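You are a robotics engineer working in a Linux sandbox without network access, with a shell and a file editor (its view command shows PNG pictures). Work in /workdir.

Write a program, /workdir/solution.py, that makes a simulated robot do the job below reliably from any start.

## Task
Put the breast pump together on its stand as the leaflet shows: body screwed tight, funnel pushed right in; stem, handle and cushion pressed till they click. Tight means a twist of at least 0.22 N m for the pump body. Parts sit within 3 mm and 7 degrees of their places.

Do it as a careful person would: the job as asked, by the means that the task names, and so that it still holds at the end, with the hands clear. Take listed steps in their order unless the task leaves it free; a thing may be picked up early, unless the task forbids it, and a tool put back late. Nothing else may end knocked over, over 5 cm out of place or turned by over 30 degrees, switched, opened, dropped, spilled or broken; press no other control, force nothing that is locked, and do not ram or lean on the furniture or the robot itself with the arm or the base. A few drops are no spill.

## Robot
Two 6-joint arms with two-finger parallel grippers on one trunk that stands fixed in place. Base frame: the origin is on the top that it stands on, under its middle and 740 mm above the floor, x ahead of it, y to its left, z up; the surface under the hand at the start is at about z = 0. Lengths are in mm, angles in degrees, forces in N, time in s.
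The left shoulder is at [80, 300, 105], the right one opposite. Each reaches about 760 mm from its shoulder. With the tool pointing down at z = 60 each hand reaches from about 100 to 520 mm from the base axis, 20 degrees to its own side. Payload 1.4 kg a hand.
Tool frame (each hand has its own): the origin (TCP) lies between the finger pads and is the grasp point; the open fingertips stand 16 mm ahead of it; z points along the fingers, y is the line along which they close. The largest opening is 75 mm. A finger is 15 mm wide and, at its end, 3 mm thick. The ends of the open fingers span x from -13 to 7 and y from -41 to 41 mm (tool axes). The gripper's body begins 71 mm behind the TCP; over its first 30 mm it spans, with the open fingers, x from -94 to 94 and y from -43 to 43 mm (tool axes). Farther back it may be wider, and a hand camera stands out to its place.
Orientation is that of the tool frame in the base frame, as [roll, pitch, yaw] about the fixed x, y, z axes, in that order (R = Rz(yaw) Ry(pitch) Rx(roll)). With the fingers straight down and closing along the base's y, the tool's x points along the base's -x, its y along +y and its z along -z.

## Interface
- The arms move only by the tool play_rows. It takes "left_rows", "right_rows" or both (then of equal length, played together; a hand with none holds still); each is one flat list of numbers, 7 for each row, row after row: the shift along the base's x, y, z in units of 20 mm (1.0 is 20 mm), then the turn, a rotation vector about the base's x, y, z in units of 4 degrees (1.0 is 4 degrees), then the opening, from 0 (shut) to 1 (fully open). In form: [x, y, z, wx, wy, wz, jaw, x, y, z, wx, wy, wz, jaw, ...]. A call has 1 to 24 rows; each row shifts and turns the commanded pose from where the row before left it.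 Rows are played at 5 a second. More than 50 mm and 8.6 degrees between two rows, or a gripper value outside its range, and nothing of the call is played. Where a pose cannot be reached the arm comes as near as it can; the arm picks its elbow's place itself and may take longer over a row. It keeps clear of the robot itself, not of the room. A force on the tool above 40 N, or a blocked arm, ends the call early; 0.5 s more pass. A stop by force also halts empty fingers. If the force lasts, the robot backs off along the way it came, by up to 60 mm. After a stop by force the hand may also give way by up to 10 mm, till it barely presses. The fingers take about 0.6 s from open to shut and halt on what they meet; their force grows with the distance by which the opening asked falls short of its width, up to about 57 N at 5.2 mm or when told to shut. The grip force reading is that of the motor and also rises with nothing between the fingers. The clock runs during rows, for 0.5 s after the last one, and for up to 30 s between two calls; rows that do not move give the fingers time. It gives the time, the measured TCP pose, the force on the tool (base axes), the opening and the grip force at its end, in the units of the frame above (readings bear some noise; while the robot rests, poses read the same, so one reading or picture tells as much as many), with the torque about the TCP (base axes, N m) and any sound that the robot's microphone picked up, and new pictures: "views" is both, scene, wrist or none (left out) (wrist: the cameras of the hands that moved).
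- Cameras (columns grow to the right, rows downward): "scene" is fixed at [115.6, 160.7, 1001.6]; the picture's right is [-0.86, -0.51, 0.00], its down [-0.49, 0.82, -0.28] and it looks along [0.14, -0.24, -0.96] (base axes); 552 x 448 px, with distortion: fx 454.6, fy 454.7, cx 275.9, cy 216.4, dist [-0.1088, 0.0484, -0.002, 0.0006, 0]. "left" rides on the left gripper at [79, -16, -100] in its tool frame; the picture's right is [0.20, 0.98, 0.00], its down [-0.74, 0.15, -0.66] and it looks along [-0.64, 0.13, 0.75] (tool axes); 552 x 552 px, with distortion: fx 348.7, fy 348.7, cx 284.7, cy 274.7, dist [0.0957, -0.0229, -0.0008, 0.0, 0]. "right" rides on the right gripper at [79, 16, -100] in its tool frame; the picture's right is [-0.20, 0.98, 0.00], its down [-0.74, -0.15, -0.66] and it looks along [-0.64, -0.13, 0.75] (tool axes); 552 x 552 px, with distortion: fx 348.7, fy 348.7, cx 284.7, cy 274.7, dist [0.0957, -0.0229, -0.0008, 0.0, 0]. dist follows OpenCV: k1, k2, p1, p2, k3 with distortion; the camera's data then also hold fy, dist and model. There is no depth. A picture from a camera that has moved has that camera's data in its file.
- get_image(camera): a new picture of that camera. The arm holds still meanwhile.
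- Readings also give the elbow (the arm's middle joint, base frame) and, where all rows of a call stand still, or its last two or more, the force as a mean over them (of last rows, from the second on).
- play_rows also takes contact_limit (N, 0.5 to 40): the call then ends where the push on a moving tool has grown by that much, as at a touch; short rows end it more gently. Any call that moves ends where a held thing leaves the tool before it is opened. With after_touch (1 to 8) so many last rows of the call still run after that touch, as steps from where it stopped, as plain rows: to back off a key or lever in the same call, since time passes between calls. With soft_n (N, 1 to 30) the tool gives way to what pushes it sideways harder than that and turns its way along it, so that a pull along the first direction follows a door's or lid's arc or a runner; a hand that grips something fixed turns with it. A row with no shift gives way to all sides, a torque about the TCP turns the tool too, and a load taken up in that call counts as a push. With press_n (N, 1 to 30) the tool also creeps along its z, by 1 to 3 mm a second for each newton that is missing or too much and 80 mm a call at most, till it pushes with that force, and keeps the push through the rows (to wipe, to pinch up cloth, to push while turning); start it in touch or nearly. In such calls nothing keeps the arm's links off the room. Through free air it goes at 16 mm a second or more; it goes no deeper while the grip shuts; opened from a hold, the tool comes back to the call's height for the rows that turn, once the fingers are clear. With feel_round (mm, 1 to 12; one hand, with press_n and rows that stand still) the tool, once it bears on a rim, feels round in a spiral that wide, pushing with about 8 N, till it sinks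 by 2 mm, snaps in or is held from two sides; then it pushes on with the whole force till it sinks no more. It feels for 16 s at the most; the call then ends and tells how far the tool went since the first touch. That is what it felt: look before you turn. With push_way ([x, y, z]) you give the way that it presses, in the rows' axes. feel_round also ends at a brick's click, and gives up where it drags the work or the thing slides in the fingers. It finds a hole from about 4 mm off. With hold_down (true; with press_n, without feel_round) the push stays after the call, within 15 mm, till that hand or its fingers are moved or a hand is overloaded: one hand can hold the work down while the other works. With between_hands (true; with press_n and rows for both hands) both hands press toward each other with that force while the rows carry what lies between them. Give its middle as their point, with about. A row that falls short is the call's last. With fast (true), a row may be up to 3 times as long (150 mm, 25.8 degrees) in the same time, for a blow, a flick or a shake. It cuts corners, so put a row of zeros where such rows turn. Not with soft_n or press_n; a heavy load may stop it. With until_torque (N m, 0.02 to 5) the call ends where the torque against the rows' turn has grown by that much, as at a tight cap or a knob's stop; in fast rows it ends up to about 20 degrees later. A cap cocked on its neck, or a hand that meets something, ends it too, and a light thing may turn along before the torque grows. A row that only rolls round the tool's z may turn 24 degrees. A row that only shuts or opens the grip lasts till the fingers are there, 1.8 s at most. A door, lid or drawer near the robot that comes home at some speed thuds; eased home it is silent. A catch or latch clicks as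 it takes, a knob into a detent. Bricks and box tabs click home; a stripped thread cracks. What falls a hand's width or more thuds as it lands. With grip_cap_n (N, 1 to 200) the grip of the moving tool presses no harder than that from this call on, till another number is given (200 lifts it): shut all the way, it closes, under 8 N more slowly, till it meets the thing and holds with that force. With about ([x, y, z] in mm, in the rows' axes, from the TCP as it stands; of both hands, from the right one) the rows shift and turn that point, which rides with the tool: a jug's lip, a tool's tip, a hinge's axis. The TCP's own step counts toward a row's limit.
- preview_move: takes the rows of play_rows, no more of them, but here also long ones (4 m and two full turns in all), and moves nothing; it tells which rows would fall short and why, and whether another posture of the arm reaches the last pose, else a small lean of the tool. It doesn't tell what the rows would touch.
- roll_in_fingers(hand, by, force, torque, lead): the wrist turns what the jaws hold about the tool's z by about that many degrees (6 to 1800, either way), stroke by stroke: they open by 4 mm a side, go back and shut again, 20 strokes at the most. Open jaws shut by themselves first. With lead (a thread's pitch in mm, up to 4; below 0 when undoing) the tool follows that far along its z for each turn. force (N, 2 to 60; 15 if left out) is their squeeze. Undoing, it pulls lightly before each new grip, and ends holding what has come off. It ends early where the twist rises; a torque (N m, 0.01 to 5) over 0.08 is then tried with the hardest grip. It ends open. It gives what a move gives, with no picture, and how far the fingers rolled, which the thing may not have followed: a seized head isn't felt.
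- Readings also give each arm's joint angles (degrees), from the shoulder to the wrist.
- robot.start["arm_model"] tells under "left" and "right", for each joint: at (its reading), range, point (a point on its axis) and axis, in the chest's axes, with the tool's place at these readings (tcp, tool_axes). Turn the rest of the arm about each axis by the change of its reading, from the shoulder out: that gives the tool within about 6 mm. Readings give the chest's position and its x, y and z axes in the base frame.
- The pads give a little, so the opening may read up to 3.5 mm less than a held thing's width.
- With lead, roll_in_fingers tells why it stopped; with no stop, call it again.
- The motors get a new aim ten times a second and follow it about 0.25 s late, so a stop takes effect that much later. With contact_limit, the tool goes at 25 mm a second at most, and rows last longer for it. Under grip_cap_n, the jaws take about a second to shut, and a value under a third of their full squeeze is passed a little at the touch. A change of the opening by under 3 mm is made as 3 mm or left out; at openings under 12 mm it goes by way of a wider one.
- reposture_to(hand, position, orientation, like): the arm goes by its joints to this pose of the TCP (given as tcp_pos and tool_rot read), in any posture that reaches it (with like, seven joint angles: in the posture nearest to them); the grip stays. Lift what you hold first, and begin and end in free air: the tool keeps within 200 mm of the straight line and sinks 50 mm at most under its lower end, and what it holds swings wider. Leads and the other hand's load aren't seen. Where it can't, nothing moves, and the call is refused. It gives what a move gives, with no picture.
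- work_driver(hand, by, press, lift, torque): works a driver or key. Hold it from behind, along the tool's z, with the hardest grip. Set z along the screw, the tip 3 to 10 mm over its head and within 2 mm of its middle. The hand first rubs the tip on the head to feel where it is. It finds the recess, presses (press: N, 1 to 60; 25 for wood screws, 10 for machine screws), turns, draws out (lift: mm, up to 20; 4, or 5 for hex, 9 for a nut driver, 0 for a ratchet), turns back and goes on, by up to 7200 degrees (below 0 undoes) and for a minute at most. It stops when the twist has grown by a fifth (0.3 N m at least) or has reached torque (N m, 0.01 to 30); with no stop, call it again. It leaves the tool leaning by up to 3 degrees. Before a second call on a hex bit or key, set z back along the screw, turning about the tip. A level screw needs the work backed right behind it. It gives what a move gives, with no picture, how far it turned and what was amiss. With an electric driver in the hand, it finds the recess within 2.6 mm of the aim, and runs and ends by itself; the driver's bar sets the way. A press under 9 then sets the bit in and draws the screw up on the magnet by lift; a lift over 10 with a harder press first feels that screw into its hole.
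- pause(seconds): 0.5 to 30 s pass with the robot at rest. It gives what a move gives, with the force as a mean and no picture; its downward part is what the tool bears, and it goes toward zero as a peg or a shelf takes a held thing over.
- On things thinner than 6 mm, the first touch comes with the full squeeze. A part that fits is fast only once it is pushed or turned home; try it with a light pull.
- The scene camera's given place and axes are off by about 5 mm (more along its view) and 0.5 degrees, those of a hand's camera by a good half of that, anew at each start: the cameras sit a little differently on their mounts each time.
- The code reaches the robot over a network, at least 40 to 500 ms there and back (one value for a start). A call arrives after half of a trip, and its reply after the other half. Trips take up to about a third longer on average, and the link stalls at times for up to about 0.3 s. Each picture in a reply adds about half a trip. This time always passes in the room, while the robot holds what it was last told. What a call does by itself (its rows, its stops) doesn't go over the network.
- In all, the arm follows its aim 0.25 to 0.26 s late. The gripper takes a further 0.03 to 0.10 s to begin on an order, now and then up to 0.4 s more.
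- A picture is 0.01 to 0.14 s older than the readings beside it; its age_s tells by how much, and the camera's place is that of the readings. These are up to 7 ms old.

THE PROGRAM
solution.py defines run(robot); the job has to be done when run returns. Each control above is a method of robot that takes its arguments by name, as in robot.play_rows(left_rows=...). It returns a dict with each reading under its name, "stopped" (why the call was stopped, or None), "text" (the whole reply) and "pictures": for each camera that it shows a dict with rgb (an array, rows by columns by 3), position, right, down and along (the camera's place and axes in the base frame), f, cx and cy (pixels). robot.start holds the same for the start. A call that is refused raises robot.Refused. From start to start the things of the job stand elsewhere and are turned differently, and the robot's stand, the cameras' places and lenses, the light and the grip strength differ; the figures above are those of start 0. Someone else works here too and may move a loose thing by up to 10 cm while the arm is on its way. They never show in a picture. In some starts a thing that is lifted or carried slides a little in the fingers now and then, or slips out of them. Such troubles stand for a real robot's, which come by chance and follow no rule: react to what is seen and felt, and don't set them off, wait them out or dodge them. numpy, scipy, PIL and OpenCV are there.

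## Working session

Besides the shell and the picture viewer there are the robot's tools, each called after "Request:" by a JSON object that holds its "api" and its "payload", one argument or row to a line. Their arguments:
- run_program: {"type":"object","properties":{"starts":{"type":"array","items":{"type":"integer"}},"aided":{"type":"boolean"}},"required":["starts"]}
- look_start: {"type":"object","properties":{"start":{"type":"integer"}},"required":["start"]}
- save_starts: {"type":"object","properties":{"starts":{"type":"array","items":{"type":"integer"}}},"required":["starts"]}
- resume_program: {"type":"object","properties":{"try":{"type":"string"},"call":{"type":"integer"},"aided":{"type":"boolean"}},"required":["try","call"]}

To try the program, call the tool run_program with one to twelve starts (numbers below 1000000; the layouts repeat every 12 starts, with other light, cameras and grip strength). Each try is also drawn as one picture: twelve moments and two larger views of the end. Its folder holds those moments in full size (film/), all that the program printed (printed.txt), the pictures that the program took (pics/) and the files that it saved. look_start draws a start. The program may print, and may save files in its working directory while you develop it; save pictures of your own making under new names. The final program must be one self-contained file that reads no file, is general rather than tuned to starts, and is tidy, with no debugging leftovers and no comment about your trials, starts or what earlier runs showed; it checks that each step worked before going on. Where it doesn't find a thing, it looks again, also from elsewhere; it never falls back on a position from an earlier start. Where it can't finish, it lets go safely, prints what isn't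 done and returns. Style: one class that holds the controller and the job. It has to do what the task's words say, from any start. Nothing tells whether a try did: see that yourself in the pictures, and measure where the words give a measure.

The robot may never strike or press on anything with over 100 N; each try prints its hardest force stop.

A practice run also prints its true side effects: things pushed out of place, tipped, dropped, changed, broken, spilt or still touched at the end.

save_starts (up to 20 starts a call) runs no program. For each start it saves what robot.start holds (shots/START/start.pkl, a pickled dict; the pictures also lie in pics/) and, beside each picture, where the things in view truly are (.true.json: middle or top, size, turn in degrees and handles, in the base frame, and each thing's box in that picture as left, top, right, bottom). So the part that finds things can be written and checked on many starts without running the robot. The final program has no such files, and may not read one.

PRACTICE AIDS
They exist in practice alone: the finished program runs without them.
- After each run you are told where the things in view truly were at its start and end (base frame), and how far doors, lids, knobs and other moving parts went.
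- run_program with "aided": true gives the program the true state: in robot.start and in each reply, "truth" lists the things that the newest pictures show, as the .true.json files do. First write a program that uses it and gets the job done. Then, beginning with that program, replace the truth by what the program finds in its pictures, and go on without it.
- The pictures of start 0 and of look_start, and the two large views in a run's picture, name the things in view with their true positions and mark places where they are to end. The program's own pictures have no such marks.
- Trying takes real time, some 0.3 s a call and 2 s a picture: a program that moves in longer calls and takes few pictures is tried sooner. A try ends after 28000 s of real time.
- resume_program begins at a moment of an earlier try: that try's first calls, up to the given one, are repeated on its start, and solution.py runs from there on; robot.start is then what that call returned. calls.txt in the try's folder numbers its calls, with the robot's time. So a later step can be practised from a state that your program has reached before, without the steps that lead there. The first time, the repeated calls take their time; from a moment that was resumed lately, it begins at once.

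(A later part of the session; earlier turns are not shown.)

```bash
cd /workdir; ls; wc -l src/*.py dev/*.py; cat dev/build.sh
```

```text
dev
pics
runs
shots
solution.py
src
start0
   227 src/a_geometry.py
   153 src/b_shapes.py
   107 src/c_things.py
   146 src/d_pictures.py
   381 src/e_core.py
   494 src/g_job.py
    18 dev/aims.py
    55 dev/base.py
    12 dev/calls.py
     5 dev/crop.py
    10 dev/crop2.py
    32 dev/exp.py
    47 dev/fake.py
     5 dev/fits.py
    24 dev/gather.py
    81 dev/harness.py
    38 dev/job.py
    39 dev/k1.py
    57 dev/kin.py
    15 dev/leaf.py
     7 dev/m1.py
    29 dev/m2.py
    20 dev/m3.py
    53 dev/m4.py
    26 dev/m5.py
    24 dev/m6.py
    34 dev/m7.py
    16 dev/mont.py
    55 dev/param.py
  1508 dev/pump.py
    30 dev/refit.py
    25 dev/replay.py
    26 dev/sag.py
    23 dev/shapefit.py
    41 dev/shapes.py
    23 dev/stiff.py
    16 dev/strokes.py
    11 dev/t1.py
     8 dev/tr.py
   206 dev/vis.py
  4127 total
cd /workdir/src && cat [a-z]_*.py > /workdir/dev/pump.py
```

```bash
cd /workdir; cat src/a_geometry.py src/b_shapes.py
```

```text
"""Puts a manual breast pump together on its stand, with two arms and three cameras.

The outlines of simple part models are fitted to the pictures. One Kalman filter turns these fits
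into the places of the parts and the true places of the hands, and every move is planned from it.
Lengths are in mm, angles in degrees, poses are 4 x 4 matrices.
"""
from copy import copy, deepcopy
from types import SimpleNamespace as Record

import cv2
import numpy as np
from numpy.linalg import norm
from scipy.spatial import ConvexHull
from scipy.spatial.distance import cdist
from scipy.spatial.transform import Rotation

# ---------------------------------------------------------------- poses

EYE = np.eye(4)
UP = np.array([0.0, 0.0, 1.0])


def turn(axis, angle):
    a = np.radians(np.asarray(angle, float))
    T = np.tile(EYE, a.shape + (1, 1))
    i, j = (axis + 1) % 3, (axis + 2) % 3
    T[..., i, i] = T[..., j, j] = np.cos(a)
    T[..., j, i], T[..., i, j] = np.sin(a), -np.sin(a)
    return T


def rx(angle):
    return turn(0, angle)


def ry(angle):
    return turn(1, angle)


def rz(angle):
    return turn(2, angle)


def shift(p):
    p = np.asarray(p, float)
    T = np.tile(EYE, p.shape[:-1] + (1, 1))
    T[..., :3, 3] = p
    return T


def rise(height):
    return shift(np.multiply.outer(height, UP))


def inv(T):
    U = shift(-np.einsum('...ji,...j->...i', T[..., :3, :3], T[..., :3, 3]))
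    U[..., :3, :3] = T[..., :3, :3].swapaxes(-1, -2)
    return U


def apply(T, points):
    points = np.asarray(points, float)
    moved_points = points @ T[..., :3, :3].swapaxes(-1, -2)
    return moved_points + (T[..., :3, 3] if points.ndim == 1 else T[..., None, :3, 3])


def unit(v):
    return v / (norm(v, axis=-1, keepdims=True) + 1e-12)


def wrap(angle):
    return (angle + 180.0) % 360.0 - 180.0


def heading(v):
    return np.degrees(np.arctan2(v[..., 1], v[..., 0]))


def angle_between(a, b):
    return np.degrees(np.arccos(np.clip((unit(a) * unit(b)).sum(-1), -1, 1)))


def to_pose(x):
    """The pose given by a rotation vector and a shift."""
    x = np.asarray(x, float)
    T = shift(x[..., 3:])
    T[..., :3, :3] = Rotation.from_rotvec(x[..., :3], degrees=True).as_matrix()
    return T


def to_vector(T):
    return np.concatenate([Rotation.from_matrix(T[..., :3, :3]).as_rotvec(degrees=True), T[..., :3, 3]], -1)


def adjoint(T):
    """Carries a small turn and shift from the frame T into the frame that T is given in."""
    R = T[:3, :3]
    return np.block([[R, np.zeros((3, 3))], [np.radians(np.cross(T[:3, 3], R.T).T), R]])


def scatter(spread, about=EYE):
    """Covariance of a turn and shift that have these deviations in the frame about."""
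    A = adjoint(about) * np.asarray(spread, float)
    return A @ A.T


def between(A, B, step, angle):
    """Poses on the straight way from A, which is left out, to B."""
    x = to_vector(inv(A) @ B)
    n = int(max(1, np.ceil(norm(x[3:]) / step), np.ceil(norm(x[:3]) / angle)))
    return A @ to_pose(np.arange(1, n + 1)[:, None] / n * x)


def spun(T, angle, axis_frame):
    """T turned about the z axis of another frame."""
    return axis_frame @ rz(angle) @ inv(axis_frame) @ T


# ---------------------------------------------------------------- arms

SIDE = {'left': 1.0, 'right': -1.0}
OTHER = {'left': 'right', 'right': 'left'}
SHOULDER = {hand: np.array([60.0, 300.0 * side, 105.0]) for hand, side in SIDE.items()}
JOINT_LOW = np.array([-100.0, -60.0, 25.0, -88.0, 2.0, -118.0])
JOINT_HIGH = np.array([100.0, 118.0, 175.0, 88.0, 178.0, 118.0])
STIFFNESS = np.radians([360.0, 360.0, 360.0, 19.0, 19.0, 19.0])  # N m per degree
FULL_GAP = 75.0


def chain(hand, q):
    """Frames of the six links and the tool."""
    s, q = SIDE[hand], np.moveaxis(q, -1, 0)
    steps = (shift(SHOULDER[hand]) @ rz(-s * q[0]), shift((20, 0, 0)) @ ry(q[1]), rise(264) @ ry(q[2] - 90),
             shift((245, 0, 60)) @ ry(q[3]), shift((74, 0, 0)) @ rz(s * (q[4] - 90)), rx(-s * q[5]),
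             shift((166.3, 0, -44)) @ ry(90))
    frames = [steps[0]]
    for step in steps[1:]:
        frames.append(frames[-1] @ step)
    return np.stack(frames, -3)


def joint_axes(hand, links):
    """The turn and shift that a degree of each joint gives, as columns."""
    s = SIDE[hand]
    axes = np.stack([sign * links[..., k, :3, axis]
                     for k, (axis, sign) in enumerate(zip((2, 1, 1, 1, 2, 0), (-s, 1, 1, 1, s, -s)))], -2)
    return np.concatenate([axes, np.radians(np.cross(links[..., :6, :3, 3], axes))], -1).swapaxes(-1, -2)


def joint_give(hand, q, force):
    """How far beyond q the soft joints have to aim for the fingertips to exert this force."""
    links = chain(hand, q)
    moment = np.cross(apply(links[..., 6, :, :], 8 * UP), force)
    load = np.concatenate([moment, np.degrees(force) + 0 * moment], -1) / 1000
    return np.einsum('...i,...ij->...j', load, joint_axes(hand, links)) / STIFFNESS


def joint_angles(hand, T):
    """Joint angles that give these tool poses; NaN where they are too far away."""
    s = SIDE[hand]
    wrist = apply(T, (-44, 0, -166.3)) - SHOULDER[hand]
    yaw = heading(wrist)
    M = rz(-yaw) @ T @ ry(-90)
    pitch = np.arctan2(-M[..., 2, 0], M[..., 0, 0])
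    swing = np.degrees(np.arcsin(np.clip(M[..., 1, 0], -1, 1)))
    N = rz(-swing) @ ry(-np.degrees(pitch)) @ M
    roll = np.degrees(np.arctan2(N[..., 2, 1], N[..., 1, 1]))
    u = norm(wrist[..., :2], axis=-1) - 20 - 74 * np.cos(pitch)
    v = wrist[..., 2] + 74 * np.sin(pitch)
    upper, fore = 264.0, np.hypot(245, 60)
    cosine = (u * u + v * v - upper ** 2 - fore ** 2) / (2 * upper * fore)
    bend = np.arccos(np.where(np.abs(cosine) < 1, cosine, np.nan))
    lift = np.degrees(np.arctan2(u, v) - np.arctan2(fore * np.sin(bend), upper + fore * np.cos(bend)))
    elbow = np.degrees(bend + np.arctan2(60, 245))
    return np.stack([-s * yaw, lift, elbow, np.degrees(pitch) - lift - elbow + 90, 90 + s * swing, -s * roll], -1)


def leeway(q):
    """Degrees that are left before the nearest joint limit."""
    return np.nan_to_num(np.minimum(q - JOINT_LOW, JOINT_HIGH - q).min(-1), nan=-99.0)


def aimed(azimuth, tilt):
    """The tool, leaning from straight down toward an azimuth, with its fingers closing level."""
    return rz(azimuth) @ ry(180 - np.asarray(tilt, float))


def camera_mount(hand):
    s = SIDE[hand]
    axes = np.array([[0.2033 * s, 0.9791, -0.0012 * s], [-0.7393, 0.1528 * s, -0.6558], [-0.6419, 0.1342 * s, 0.7549]])
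    return to_pose(np.r_[Rotation.from_matrix(axes.T).as_rotvec(degrees=True), 78.5, -16.4 * s, -99.55])


# Sections of a finger: place along the tool's z, front and back along its x, thickness.
FINGER = np.array([(-50, 6.25, -60, 21.1), (-11.3, 6.3, -30, 6.5), (6.5, 6.1, -14.5, 4.22), (15.5, 6.4, -4.1, 2.76)])


def pad_flare(z):
    return 0.042 * (16 - z) - 0.15


def finger_balls():
    balls = []
    for z in (14.2, 11, 7.5, 4, 0, -4, -8, -12, -17, -23, -30, -39, -50, -60):
        front, back, thick = (np.interp(z, FINGER[:, 0], FINGER[:, k]) for k in (1, 2, 3))
        r = thick / 2
        for x in np.linspace(front - r, back + r, int((front - back - thick) / max(1.5 * r, 3.5)) + 2):
            balls.append((x, pad_flare(z) + r, z, r))
    return np.array(balls)


FINGER_BALLS = finger_balls()
PALM_BALLS = np.array([(x, y, -82, 22) for x in (-70, -42, -14) for y in (-26, 0, 26)] + [(-44, 0, -115, 36)]
                      + [(-85, y, -70, 10.5) for y in np.linspace(-36, 36, 7)])
CAMERA_BALLS = np.array([(83, 17, -105, 19), (62, 12, -112, 12), (40, 8, -112, 12), (18, 4, -112, 12)], float)
LINK_BALLS = {1: [(0, 0, z, 45) for z in np.linspace(0, 264, 6)],
              2: [(10, 0, 35, 48)] + [(x, 0, 60, 38) for x in np.linspace(50, 245, 6)],
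              3: [(37, 0, 0, 38), (74, 0, 45, 38)],
              4: [(0, 0, 0, 38)]}


def hand_balls(hand, gap):
    """Balls (x, y, z, radius) that fill the hand, in the tool's frame; the camera's come last."""
    finger = FINGER_BALLS + (0, gap / 2, 0, 0)
    return np.r_[finger, finger * (1, -1, 1, 1), PALM_BALLS, CAMERA_BALLS * (1, -SIDE[hand], 1, 1)]


# ---------------------------------------------------------------- shapes
# A shape is a set of edges (ends a and b, normals n1 and n2 of the faces beside them) and of solids.

FIELD_PAD, FIELD_SCALE = 70, 4


def lathe(profile, n=60):
    """The shape of a closed, anticlockwise (radius, height) profile turned about z."""
    p = np.array(profile, float)
    following = np.roll(p, -1, 0)
    face = (p[:, 0] > 0) | (following[:, 0] > 0)
    normal = unit((following - p)[:, ::-1] * (1, -1))
    before = np.roll(normal, 1, 0)
    t, half = np.arange(n) * 2 * np.pi / n, np.pi / n

    def ring(rows, a):
        return np.stack([rows[:, :1] * np.cos(a), rows[:, :1] * np.sin(a), rows[:, 1:] + 0 * a], -1).reshape(-1, 3)

    corner, wall = p[:, 0] > 0, face & (np.abs(normal[:, 0]) > 0.02)
    mask = np.zeros(((p.max(0)[::-1] + (2 * FIELD_PAD, FIELD_PAD)) * FIELD_SCALE).astype(int), np.uint8)
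    cv2.fillPoly(mask, [np.round((p + (0, FIELD_PAD)) * FIELD_SCALE).astype(np.int32)], 1)
    field = (cv2.distanceTransform(1 - mask, cv2.DIST_L2, 0) - cv2.distanceTransform(mask, cv2.DIST_L2, 0)) / FIELD_SCALE
    a = np.r_[ring(p[corner], t - half), ring(p[wall], t)]
    return Record(a=a, b=np.r_[ring(p[corner], t + half), ring(following[wall], t)],
                  n1=np.r_[ring(before[corner], t), ring(normal[wall], t - half)],
                  n2=np.r_[ring(normal[corner], t), ring(normal[wall], t + half)],
                  sharp=np.r_[np.repeat((normal * before).sum(1)[corner] < 0.85, n), np.zeros(wall.sum() * n, bool)],
                  solids=[(EYE, Record(walls=np.c_[p, following][face], field=field, low=a.min(0), high=a.max(0)))])


def hull(points):
    points = np.array(points, float)
    mesh, rows = ConvexHull(points), {}
    for f, (corners, neighbours) in enumerate(zip(mesh.simplices, mesh.neighbors)):
        for k, g in enumerate(neighbours):
            n1, n2 = mesh.equations[f, :3], mesh.equations[g, :3]
            if g > f and n1 @ n2 < 0.9999:
                i, j = sorted((corners[k - 1], corners[k - 2]))
                rows[i, j] = points[i], points[j], n1, n2
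    a, b, n1, n2 = np.array([rows[key] for key in sorted(rows)]).transpose(1, 0, 2)
    solid = Record(planes=np.unique(mesh.equations.round(6), axis=0), low=points.min(0), high=points.max(0))
    return Record(a=a, b=b, n1=n1, n2=n2, sharp=(n1 * n2).sum(1) < 0.85, solids=[(EYE, solid)])


def prism(section, half_width):
    return hull([(x, s * half_width, z) for x, z in section for s in (-1, 1)])


def box(x0, x1, half_width, z0, z1):
    return prism([(x0, z0), (x1, z0), (x1, z1), (x0, z1)], half_width)


def bar(start, end, thickness, half_width):
    start, end = np.array(start, float), np.array(end, float)
    side = unit(end - start)[::-1] * (-1, 1) * thickness / 2
    return prism([start - side, end - side, end + side, start + side], half_width)


def moved(shape, T):
    back = np.linalg.inv(T[:3, :3])
    return Record(a=apply(T, shape.a), b=apply(T, shape.b), n1=unit(shape.n1 @ back), n2=unit(shape.n2 @ back), sharp=shape.sharp,
                  solids=[(T @ frame, solid) for frame, solid in shape.solids])


EDGE_FIELDS = ('a', 'b', 'n1', 'n2', 'sharp')


def union(*shapes):
    edges = {key: np.concatenate([getattr(s, key) for s in shapes]) for key in EDGE_FIELDS}
    return Record(solids=[solid for s in shapes for solid in s.solids], **edges)


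def with_edges(shape, keep):
    return Record(solids=shape.solids, **{key: getattr(shape, key)[keep] for key in EDGE_FIELDS})


def unseen(shape):
    """A shape that takes up room but has no edges to look for."""
    return with_edges(shape, slice(0))


def jaws(gap):
    sections = [[(x, gap / 2 + pad_flare(z) + y, z) for x in (front, back) for y in (0, thick)] for z, front, back, thick in FINGER]
    finger = union(*[hull(a + b) for a, b in zip(sections, sections[1:])])
    finger.sharp[:] = False
    finger = with_edges(finger, (finger.a[:, 2] != finger.b[:, 2]) | (finger.a[:, 2] > 15))
    return union(finger, moved(finger, np.diag([1.0, -1, 1, 1])))


def skin(shape, pitch=7.0):
    """Points spread over the edges of a shape."""
    points = np.concatenate([shape.a + (shape.b - shape.a) * s for s in np.linspace(0, 1, 9)])
    return points[np.unique(np.round(points / pitch), axis=0, return_index=True)[1]]


def distance(solids, points):
    """Signed distance from each point to the nearest solid, up to FIELD_PAD."""
    best = np.full(len(points), float(FIELD_PAD))
    for frame, solid in solids:
        centre, size = apply(frame, (solid.low + solid.high) / 2), np.abs(frame[:3, :3]) @ (solid.high - solid.low) / 2
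        near = np.arange(len(points))
        for k in (1, 0, 2):
            near = near[np.abs(points[near, k] - centre[k]) < size[k] + FIELD_PAD - 1]
        p = apply(inv(frame), points[near])
        if hasattr(solid, 'planes'):
            d = (p @ solid.planes[:, :3].T + solid.planes[:, 3]).max(1)
        else:
            rows, columns = solid.field.shape
            d = solid.field[np.clip((p[:, 2] + FIELD_PAD) * FIELD_SCALE + 0.5, 0, rows - 1).astype(int),
                            np.minimum(np.hypot(p[:, 0], p[:, 1]) * FIELD_SCALE + 0.5, columns - 1).astype(int)]
        best[near] = np.minimum(best[near], d)
    return best


def hidden_by_balls(balls, eye, points):
    way = points - eye
    length, to = norm(way, axis=1), balls[:, :3] - eye
    along = np.clip(way @ to.T / length[:, None], 0, length[:, None])
    return ((to * to).sum(1) - 2 * along * (way @ to.T) / length[:, None] + along ** 2 < balls[:, 3] ** 2)


def hidden(solids, eye, points):
    """Which points lie behind a solid as seen from the eye."""
    covered = np.zeros(len(points), bool)
    if not solids:
        return covered
    bounds = np.array([np.r_[apply(frame, (s.low + s.high) / 2), norm(s.high - s.low) / 2] for frame, s in solids])
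    for (frame, solid), near in zip(solids, hidden_by_balls(bounds, eye, points).T):
        near = np.flatnonzero(near & ~covered)
        if not len(near):
            continue
        back = np.linalg.inv(frame[:3, :3])
        o, d = back @ (eye - frame[:3, 3]), (points[near] - eye) @ back.T
        with np.errstate(all='ignore'):
            if hasattr(solid, 'planes'):
                rate = d @ solid.planes[:, :3].T
                t = -(solid.planes[:, :3] @ o + solid.planes[:, 3]) / rate
                covered[near] = np.where(rate < 0, t, 0).max(1) < np.where(rate >= 0, t, 1).min(1).clip(max=1)
                continue
            r0, z0, r1, z1 = solid.walls.T
            dr, dz = r1 - r0, z1 - z0
            u, v = r0 * dz + dr * (o[2] - z0), dr * d[:, 2:]
            a = dz * dz * (d[:, :2] ** 2).sum(1)[:, None] - v * v
            b = dz * dz * (d[:, :2] @ o[:2])[:, None] - u * v
            root = np.sqrt(np.where(dz == 0, 0, b * b - a * (dz * dz * (o[:2] @ o[:2]) - u * u)))
            for t in ((-b - root) / a, (-b + root) / a):
                r, z = np.hypot(o[0] + t * d[:, :1], o[1] + t * d[:, 1:2]) - r0, o[2] + t * d[:, 2:] - z0
                s = (r * dr + z * dz) / (dr * dr + dz * dz)
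                on_wall = (s >= 0) & (s <= 1) & (np.abs(r * dz - z * dr) < 0.05 * np.hypot(dr, dz))
                covered[near] |= (on_wall & (t > 0) & (t < 1)).any(1)
    return covered
```

```bash
cd /workdir; cat src/c_things.py src/d_pictures.py
```

```text
# ---------------------------------------------------------------- the things of the job

PORT = rise(39.9) @ ry(-54.8)
TRAY_FLOOR = 4.0
TIGHT = 0.33


def cup(outer, inner, height):
    return unseen(lathe([(inner, TRAY_FLOOR), (outer, TRAY_FLOOR), (outer, height), (inner, height)], 30))


def tray(*fixtures):
    rims = [moved(box(depth - 3, depth, width - 12, 0, 11), rz(angle))
            for angle, depth, width in ((0, 100, 110), (90, 110, 100), (180, 100, 110), (270, 110, 100))]
    corners = [unseen(moved(box(-7, 7, 7, 0, 11), shift((x, y, 0)))) for x in (-92, 92) for y in (-102, 102)]
    return union(unseen(box(-97, 97, 107, 0, TRAY_FLOOR)), *rims, *corners,
                 *[moved(shape, shift((x, y, 0))) for x, y, shape in fixtures])


def above(shape, height):
    """The shape without its edges up to this height, which its shadow blurs."""
    return with_edges(shape, np.maximum(shape.a[:, 2], shape.b[:, 2]) > height)


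SHAPES = {
    'stand': above(lathe([(0, 0), (46, 0), (46, 2.5), (44.5, 6.2), (31.6, 11.1), (29.2, 24), (26.4, 24), (26.4, 4.2), (0, 4.2)]), 1),
    'bottle': lathe([(0, 0), (21.5, 0), (25, 2.9), (25, 69.6), (23, 81), (15.9, 81.4), (15.9, 96), (13.4, 96), (13.4, 80), (0, 80)]),
    'valve': union(lathe([(0, 15), (9.2, 15), (12.9, 17.6), (12.9, 24.1), (16.5, 24.1), (16.5, 26.1), (8.1, 26.1),
                          (8.1, 35.8), (6.9, 37), (3.9, 37), (3.9, 26.1), (0, 26.1)]),
                   unseen(lathe([(0, 0), (4.5, 0), (8.9, 15), (0, 15)]))),
    'body': union(lathe([(0, 16), (17.2, 16), (17.2, 0), (21.6, 0), (21.6, 13.4), (13.5, 28.6), (13.5, 63.9), (24.8, 76.1),
                         (24.8, 86.1), (21.6, 86.1), (21.6, 93), (20.6, 94), (17.2, 94), (17.2, 76.5), (0, 76.5)]),
                  moved(lathe([(0, 8.5), (14.7, 8.5), (14.7, 53.2), (11.8, 53.2), (11.8, 24), (0, 24)]), PORT),
                  box(20, 29.5, 5.5, 72.6, 85)),
    'diaphragm': lathe([(0, 0), (13.5, 0), (16.9, 4), (16.9, 16.5), (20.5, 16.5), (20.5, 18.5), (6.4, 18.5), (6.4, 28.8),
                        (5.3, 30), (0, 30)]),
    'stem': lathe([(0, 12), (6.7, 12), (6.7, 0), (9.5, 0), (9.5, 15.5), (4, 18.5), (4, 27.6), (6.1, 28.8), (6.1, 31.8),
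                   (5.2, 33), (0, 33)]),
    'handle': union(lathe([(21.8, 0), (24.5, 0), (24.5, 10.7), (22.3, 16.6), (19.5, 19.8), (12.4, 21.8), (9.9, 21.8), (9.9, 19),
                           (21.8, 9)]),
                    bar((22.5, 12.1), (43.5, 5), 6.3, 9), bar((41.5, 7.9), (58.8, -22.4), 5.7, 9),
                    bar((58.8, -22.4), (65.9, -80.7), 5.7, 9)),
    'funnel': lathe([(8.2, 0), (10.7, 0), (10.7, 25.5), (13.2, 25.5), (13.2, 47.6), (29.8, 67.1), (29.8, 70), (26.8, 70),
                     (10.6, 47.5), (10.6, 27.4), (8.2, 27.4)]),
    'cushion': lathe([(8, 0), (10, 0), (27.5, 21.1), (29.5, 21.1), (29.5, 27.4), (29.2, 29), (24.5, 29), (8, 3)]),
    'grey tray': tray((2, -51, cup(16, 12, 31)), (-34, 45, cup(7.2, 0, 18))),
    'blue tray': tray((-52, 5, cup(14.3, 11.5, 18.5)), (-2, 68, cup(7.7, 0, 106)), (50, -8, cup(7.2, 0, 16))),
    'leaflet': moved(union(prism([(-95, 1), (-92, 0), (60, 260), (57, 261)], 210),
                           unseen(prism([(-90, 0), (96, 0), (60, 255)], 200))), rz(90)),
}
SKINS = {name: skin(shape) for name, shape in SHAPES.items()}


def part(on, seat, depth, lift, bands, squeeze=200, keyed=False, push=0.0, short=0.0):
    return Record(on=on, seat=seat, depth=depth, lift=lift, bands=bands, squeeze=squeeze, keyed=keyed, push=push, short=short)


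# For each part, in the leaflet's order: what it goes on, its pose there, how deep it goes in, how far it is lifted at
# first, and the round bands it may be held by (radius, lowest height for the fingers, place on the pads, best lean of
# the tool); then the squeeze that a soft part bears, the push that it may need, and how far short it is first set down.
PARTS = {
    'bottle': part('stand', rise(5), 19, 40, [(25, 45, 3, 30)], squeeze=15),
    'valve': part('bottle', rise(71.9), 24, 20, [(8.1, 29.2, 10, 7)], squeeze=10),
    'body': part('bottle', rise(84), 13, 35, [(24.8, 72, 7, 35)], push=10, short=6),
    'diaphragm': part('body', rise(77.8), 16.5, 20, [(6.4, 20, 10, 25)], squeeze=10),
    'stem': part('diaphragm', rise(18), 12, 25, [(9.5, 3, 9, 25)], push=26, short=1.5),
    'handle': part('body', rise(86.1), 12, 25, [(24.5, 1, 9, 25)], keyed=True, push=26, short=1.5),
    'funnel': part('body', PORT @ rise(27.8), 26, 20, [(29.8, 60, 8, 0)], push=26, short=1.5),
    'cushion': part('funnel', rise(49.5), 13, 20, [(29.5, 18, 10, 0)], squeeze=7, short=4.5),
}
SPINS = np.arange(0, 360, 10)
FORCES = (5, 10, 14, 18, 21, 24, 26, 28)


def grips_of(name, bands):
    """Tool poses in a part's frame, a row for each band and lean and a column for each spin, with their costs."""
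    rows = []
    for radius, lowest, pad, best in bands:
        middle = (np.interp(pad, FINGER[:, 0], FINGER[:, 1]) + np.interp(pad, FINGER[:, 0], FINGER[:, 2])) / 2
        opening = min(FULL_GAP, 2 * radius + 26)
        for lean in np.arange(-42, 85, 7):
            T = aimed(0, lean) @ shift((-middle, 0, -pad))
            T = rz(SPINS) @ rise(lowest - apply(T, [(6.4, 0, 15.5), (-4.1, 0, 15.5), (-14.5, 0, 6.5)])[:, 2].min()) @ T
            room = np.full(len(SPINS), np.inf)
            for gap, height in [(2 * radius + 2, 0), (2 * radius + 2, -2)] + [(opening, h) for h in (0, 8, 16)]:
                balls = np.r_[hand_balls('left', gap), CAMERA_BALLS]
                d = distance(SHAPES[name].solids, apply(rise(height * (height > 0 or name == 'body')) @ T, balls[:, :3]).reshape(-1, 3))
                room = np.minimum(room, (d.reshape(len(SPINS), -1) - balls[:, 3]).min(1))
            if room.max() > 0:
                rows.append((T, np.where(room > 0, ((lean - best) / 25) ** 2, np.inf), [2 * radius], [opening]))
    poses, costs, widths, openings = (np.array(column) for column in zip(*rows))
    return Record(pose=poses, cost=costs, width=widths, opening=openings)


GRIPS = {name: grips_of(name, part.bands) for name, part in PARTS.items()}

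# Half-open fingertips inside the cushion's cone, which centres them.
POKE_LEANS = np.arange(0, 43, 7)[:, None]
POKE = Record(pose=rz(SPINS) @ shift((-3.9, 0, 22)) @ aimed(0, POKE_LEANS) @ shift((-4.9, 0, -14.2)),
              cost=((POKE_LEANS - 14) / 25) ** 2, width=33.0 + 0 * POKE_LEANS, opening=33.0 + 0 * POKE_LEANS)
NUDGES = shift([(0, 0, 0), (0, 0, 0), (1.2, 0, 0), (-1.2, 0, 0), (0, 1.2, 0), (0, -1.2, 0)])
TRIES = 4


def brace(way):
    """The force on the cap that balances a newton pushed into the port this way."""
    return way * (-0.68, -0.68, 0.6)
# ---------------------------------------------------------------- pictures


def make_view(picture):
    image = cv2.GaussianBlur(np.asarray(picture['rgb'], np.float32), (0, 0), 0.7)
    grey = image.mean(2)
    channels = np.dstack([grey, 1.2 * (image[..., 0] - image[..., 1]), 1.2 * (image[..., 2] - grey)])
    return Record(image=image, size=np.array(grey.shape[::-1]),
                  gx=cv2.Scharr(channels, -1, 1, 0) / 32, gy=cv2.Scharr(channels, -1, 0, 1) / 32,
                  focal=np.array([picture['f'], picture.get('fy', picture['f'])]),
                  centre=np.array([picture['cx'], picture['cy']]), lens=np.array(picture.get('dist', np.zeros(5)), float))


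def project(view, points):
    x = np.clip(points[..., :2] / np.maximum(points[..., 2:], 1.0), -1.3, 1.3)
    r2 = (x * x).sum(-1, keepdims=True)
    k1, k2, p1, p2, k3 = view.lens
    x = x * (1 + r2 * (k1 + r2 * (k2 + r2 * k3))) + 2 * x[..., :1] * x[..., 1:] * (p1, p2) + (r2 + 2 * x * x) * (p2, p1)
    return x * view.focal + view.centre


def rays(view, pixels):
    K = np.r_[np.c_[np.diag(view.focal), view.centre], [UP]]
    x = cv2.undistortPoints(np.asarray(pixels, float).reshape(-1, 1, 2), K, view.lens).reshape(-1, 2)
    return np.c_[x, np.ones(len(x))]


def in_picture(view, points):
    pixels = project(view, points)
    return (pixels > 3).all(-1) & (pixels < view.size - 4).all(-1) & (points[..., 2] > 15)


def sample(image, pixels):
    flat = np.asarray(pixels, np.float32).reshape(-1, 2)
    grid = np.r_[flat, np.zeros((256 - len(flat) % 256, 2), np.float32)].reshape(-1, 256, 2)
    values = cv2.remap(image, grid, None, cv2.INTER_LINEAR)
    return values.reshape((-1,) + image.shape[2:])[:len(flat)].reshape(pixels.shape[:-1] + image.shape[2:])


def outline(view, shape, C, cover, step=2.5):
    """Points on the edges that show of a shape at the pose C in the camera's frame."""
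    eye = inv(C)[:3, 3]
    to_eye = eye - (shape.a + shape.b) / 2
    front1, front2 = (shape.n1 * to_eye).sum(1) > 0, (shape.n2 * to_eye).sum(1) > 0
    edges = np.flatnonzero((front1 != front2) | (shape.sharp & front1))
    span = project(view, apply(C, shape.b[edges])) - project(view, apply(C, shape.a[edges]))
    length = norm(span, axis=1)
    count = np.clip(np.round(length / step), 1, 60).astype(int)
    k = np.repeat(np.arange(len(edges)), count)
    e, share = edges[k], (np.arange(len(k)) - (np.cumsum(count) - count)[k] + 0.5) / count[k]
    local = shape.a[e] + (shape.b[e] - shape.a[e]) * share[:, None]
    lifted = local + 0.35 * unit(shape.n1[e] + shape.n2[e])
    points, free = apply(C, local), ~hidden(shape.solids, eye, lifted)
    pixels = project(view, points)
    tangent = unit(project(view, apply(C, local + 0.1 * unit(shape.b[e] - shape.a[e]))) - pixels)
    weight = np.minimum(length / count, 2 * step)[k] / step * np.where(front1 != front2, 1.0, 0.5)[e]
    keep = np.flatnonzero(free & in_picture(view, points))
    keep = keep[~hidden_by_balls(cover.balls, np.zeros(3), points[keep]).any(1)]
    keep = keep[~hidden(cover.solids, np.zeros(3), apply(C, lifted[keep]))]
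    return Record(local=local[keep], points=points[keep], pixels=pixels[keep], normal=tangent[keep, ::-1] * (1, -1),
                  weight=weight[keep], shown=weight[keep].sum() / max(weight[free].sum(), 1e-6))


def edge_strength(gx, gy, nx, ny):
    return np.maximum(norm(gx * nx + gy * ny, axis=-1) - 0.8 * norm(gx * ny - gy * nx, axis=-1), 0)


def nearest_edges(view, line, reach):
    """Offset along each normal to the likeliest edge in the picture, and how clear that edge is."""
    offsets = np.arange(-np.ceil(reach) - 1, np.ceil(reach) + 1.1, 0.5)
    n = line.normal[:, None]
    pixels = line.pixels[:, None] + offsets[:, None] * n
    g = edge_strength(sample(view.gx, pixels), sample(view.gy, pixels), n[..., :1], n[..., 1:])
    inner = g[:, 1:-1]
    merit = ((inner >= g[:, :-2]) & (inner > g[:, 2:])) * inner / (inner + 6) * np.exp(-(offsets[1:-1] / reach) ** 2)
    k = merit.argmax(1)
    i = np.arange(len(k))
    left, peak, right = g[i, np.maximum(k - 1, 0)], g[i, k + 1], g[i, np.minimum(k + 3, len(offsets) - 1)]
    fine = np.clip(0.5 * (left - right) / np.minimum(left - 2 * peak + right, -1e-6), -0.5, 0.5)
    return offsets[k + 1] + fine, (merit[i, k] > 0) * peak ** 2 / (peak ** 2 + 9)


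def edge_motion(view, line, C):
    """How far each outline point moves along its normal with a turn and shift of the shape."""
    rates = (project(view, line.points[:, None] + 0.1 * np.eye(3)) - line.pixels[:, None]) / 0.1
    g = (rates * line.normal[:, None]).sum(2) @ C[:3, :3]
    return np.c_[np.radians(np.cross(line.local, g)), g]


def refine(view, shape, C, expected, spread, cover, reaches=(5, 3.5, 2.5, 1.8, 1.5)):
    """Pulls a pose onto the picture's edges; expected and its covariance spread hold what they leave open."""
    firmness = np.linalg.inv(spread + 1e-4 * np.eye(6))
    for reach in reaches:
        line = outline(view, shape, C, cover)
        if len(line.weight) < 12:
            return Record(pose=C, quality=0.0, shown=0.0)
        offsets, clear = nearest_edges(view, line, reach)
        J = edge_motion(view, line, C)
        x, pull = np.zeros(6), firmness @ to_vector(inv(C) @ expected)
        for _ in range(4):
            w = 0.25 * line.weight * clear / (1 + ((offsets - J @ x) / (0.35 * reach)) ** 2) ** 2
            information = J.T @ (J * w[:, None])
            x = np.linalg.solve(information + firmness, J.T @ (w * offsets) + pull)
        C = C @ to_pose(x)
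    quality = (line.weight * clear * np.exp(-((offsets - J @ x) ** 2))).sum() / line.weight.sum()
    return Record(pose=C, information=information, quality=quality, shown=line.shown)


def edge_maps(view):
    """For eight directions, how near each pixel is to an edge across that direction."""
    if not hasattr(view, 'maps'):
        angles = np.arange(8, dtype=np.float32) * np.pi / 8
        strengths = [edge_strength(view.gx, view.gy, np.cos(a), np.sin(a)) for a in angles]
        view.maps = [np.pad(cv2.GaussianBlur(cv2.dilate(g / (g + 5), np.ones((3, 3), np.uint8)), (0, 0), 1.0),
                            300, constant_values=0.15) for g in strengths]
    return view.maps


def slide(view, shape, C, span, cover, depths=(0.94, 1.0, 1.06), keep=3):
    """Scores and poses at which the outline, shifted by up to span pixels, meets edges best."""
    line = outline(view, shape, C, cover, step=4)
    if len(line.weight) < 8:
        return []
    span, maps, found = int(min(span, 200)), edge_maps(view), []
    middle = line.points.mean(0)
    anchor = project(view, middle)
    bins = np.round(heading(line.normal) / 22.5).astype(int) % 8
    for depth in depths:
        score = np.zeros((2 * span + 1, 2 * span + 1), np.float32)
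        corners = np.round(anchor + (line.pixels - anchor) / depth).astype(int) + 300 - span
        for (x, y), k, w in zip(corners, bins, (line.weight / line.weight.sum()).astype(np.float32)):
            score += w * maps[k][y:y + 2 * span + 1, x:x + 2 * span + 1]
        ys, xs = np.nonzero(score == cv2.dilate(score, np.ones((7, 7), np.uint8)))
        found += [(score[ys[i], xs[i]], xs[i] - span, ys[i] - span, depth) for i in np.argsort(-score[ys, xs])[:keep]]
    return [(score, shift(rays(view, anchor + (dx, dy))[0] * middle[2] * depth - middle) @ C)
            for score, dx, dy, depth in sorted(found, reverse=True)[:keep]]


GOOD_FIT, SURE_FIT = 0.4, 0.48


def softened(information, noise):
    """The information that is left when this noise is added to a measurement."""
    return np.linalg.solve(np.eye(6) + information @ noise, information)
```

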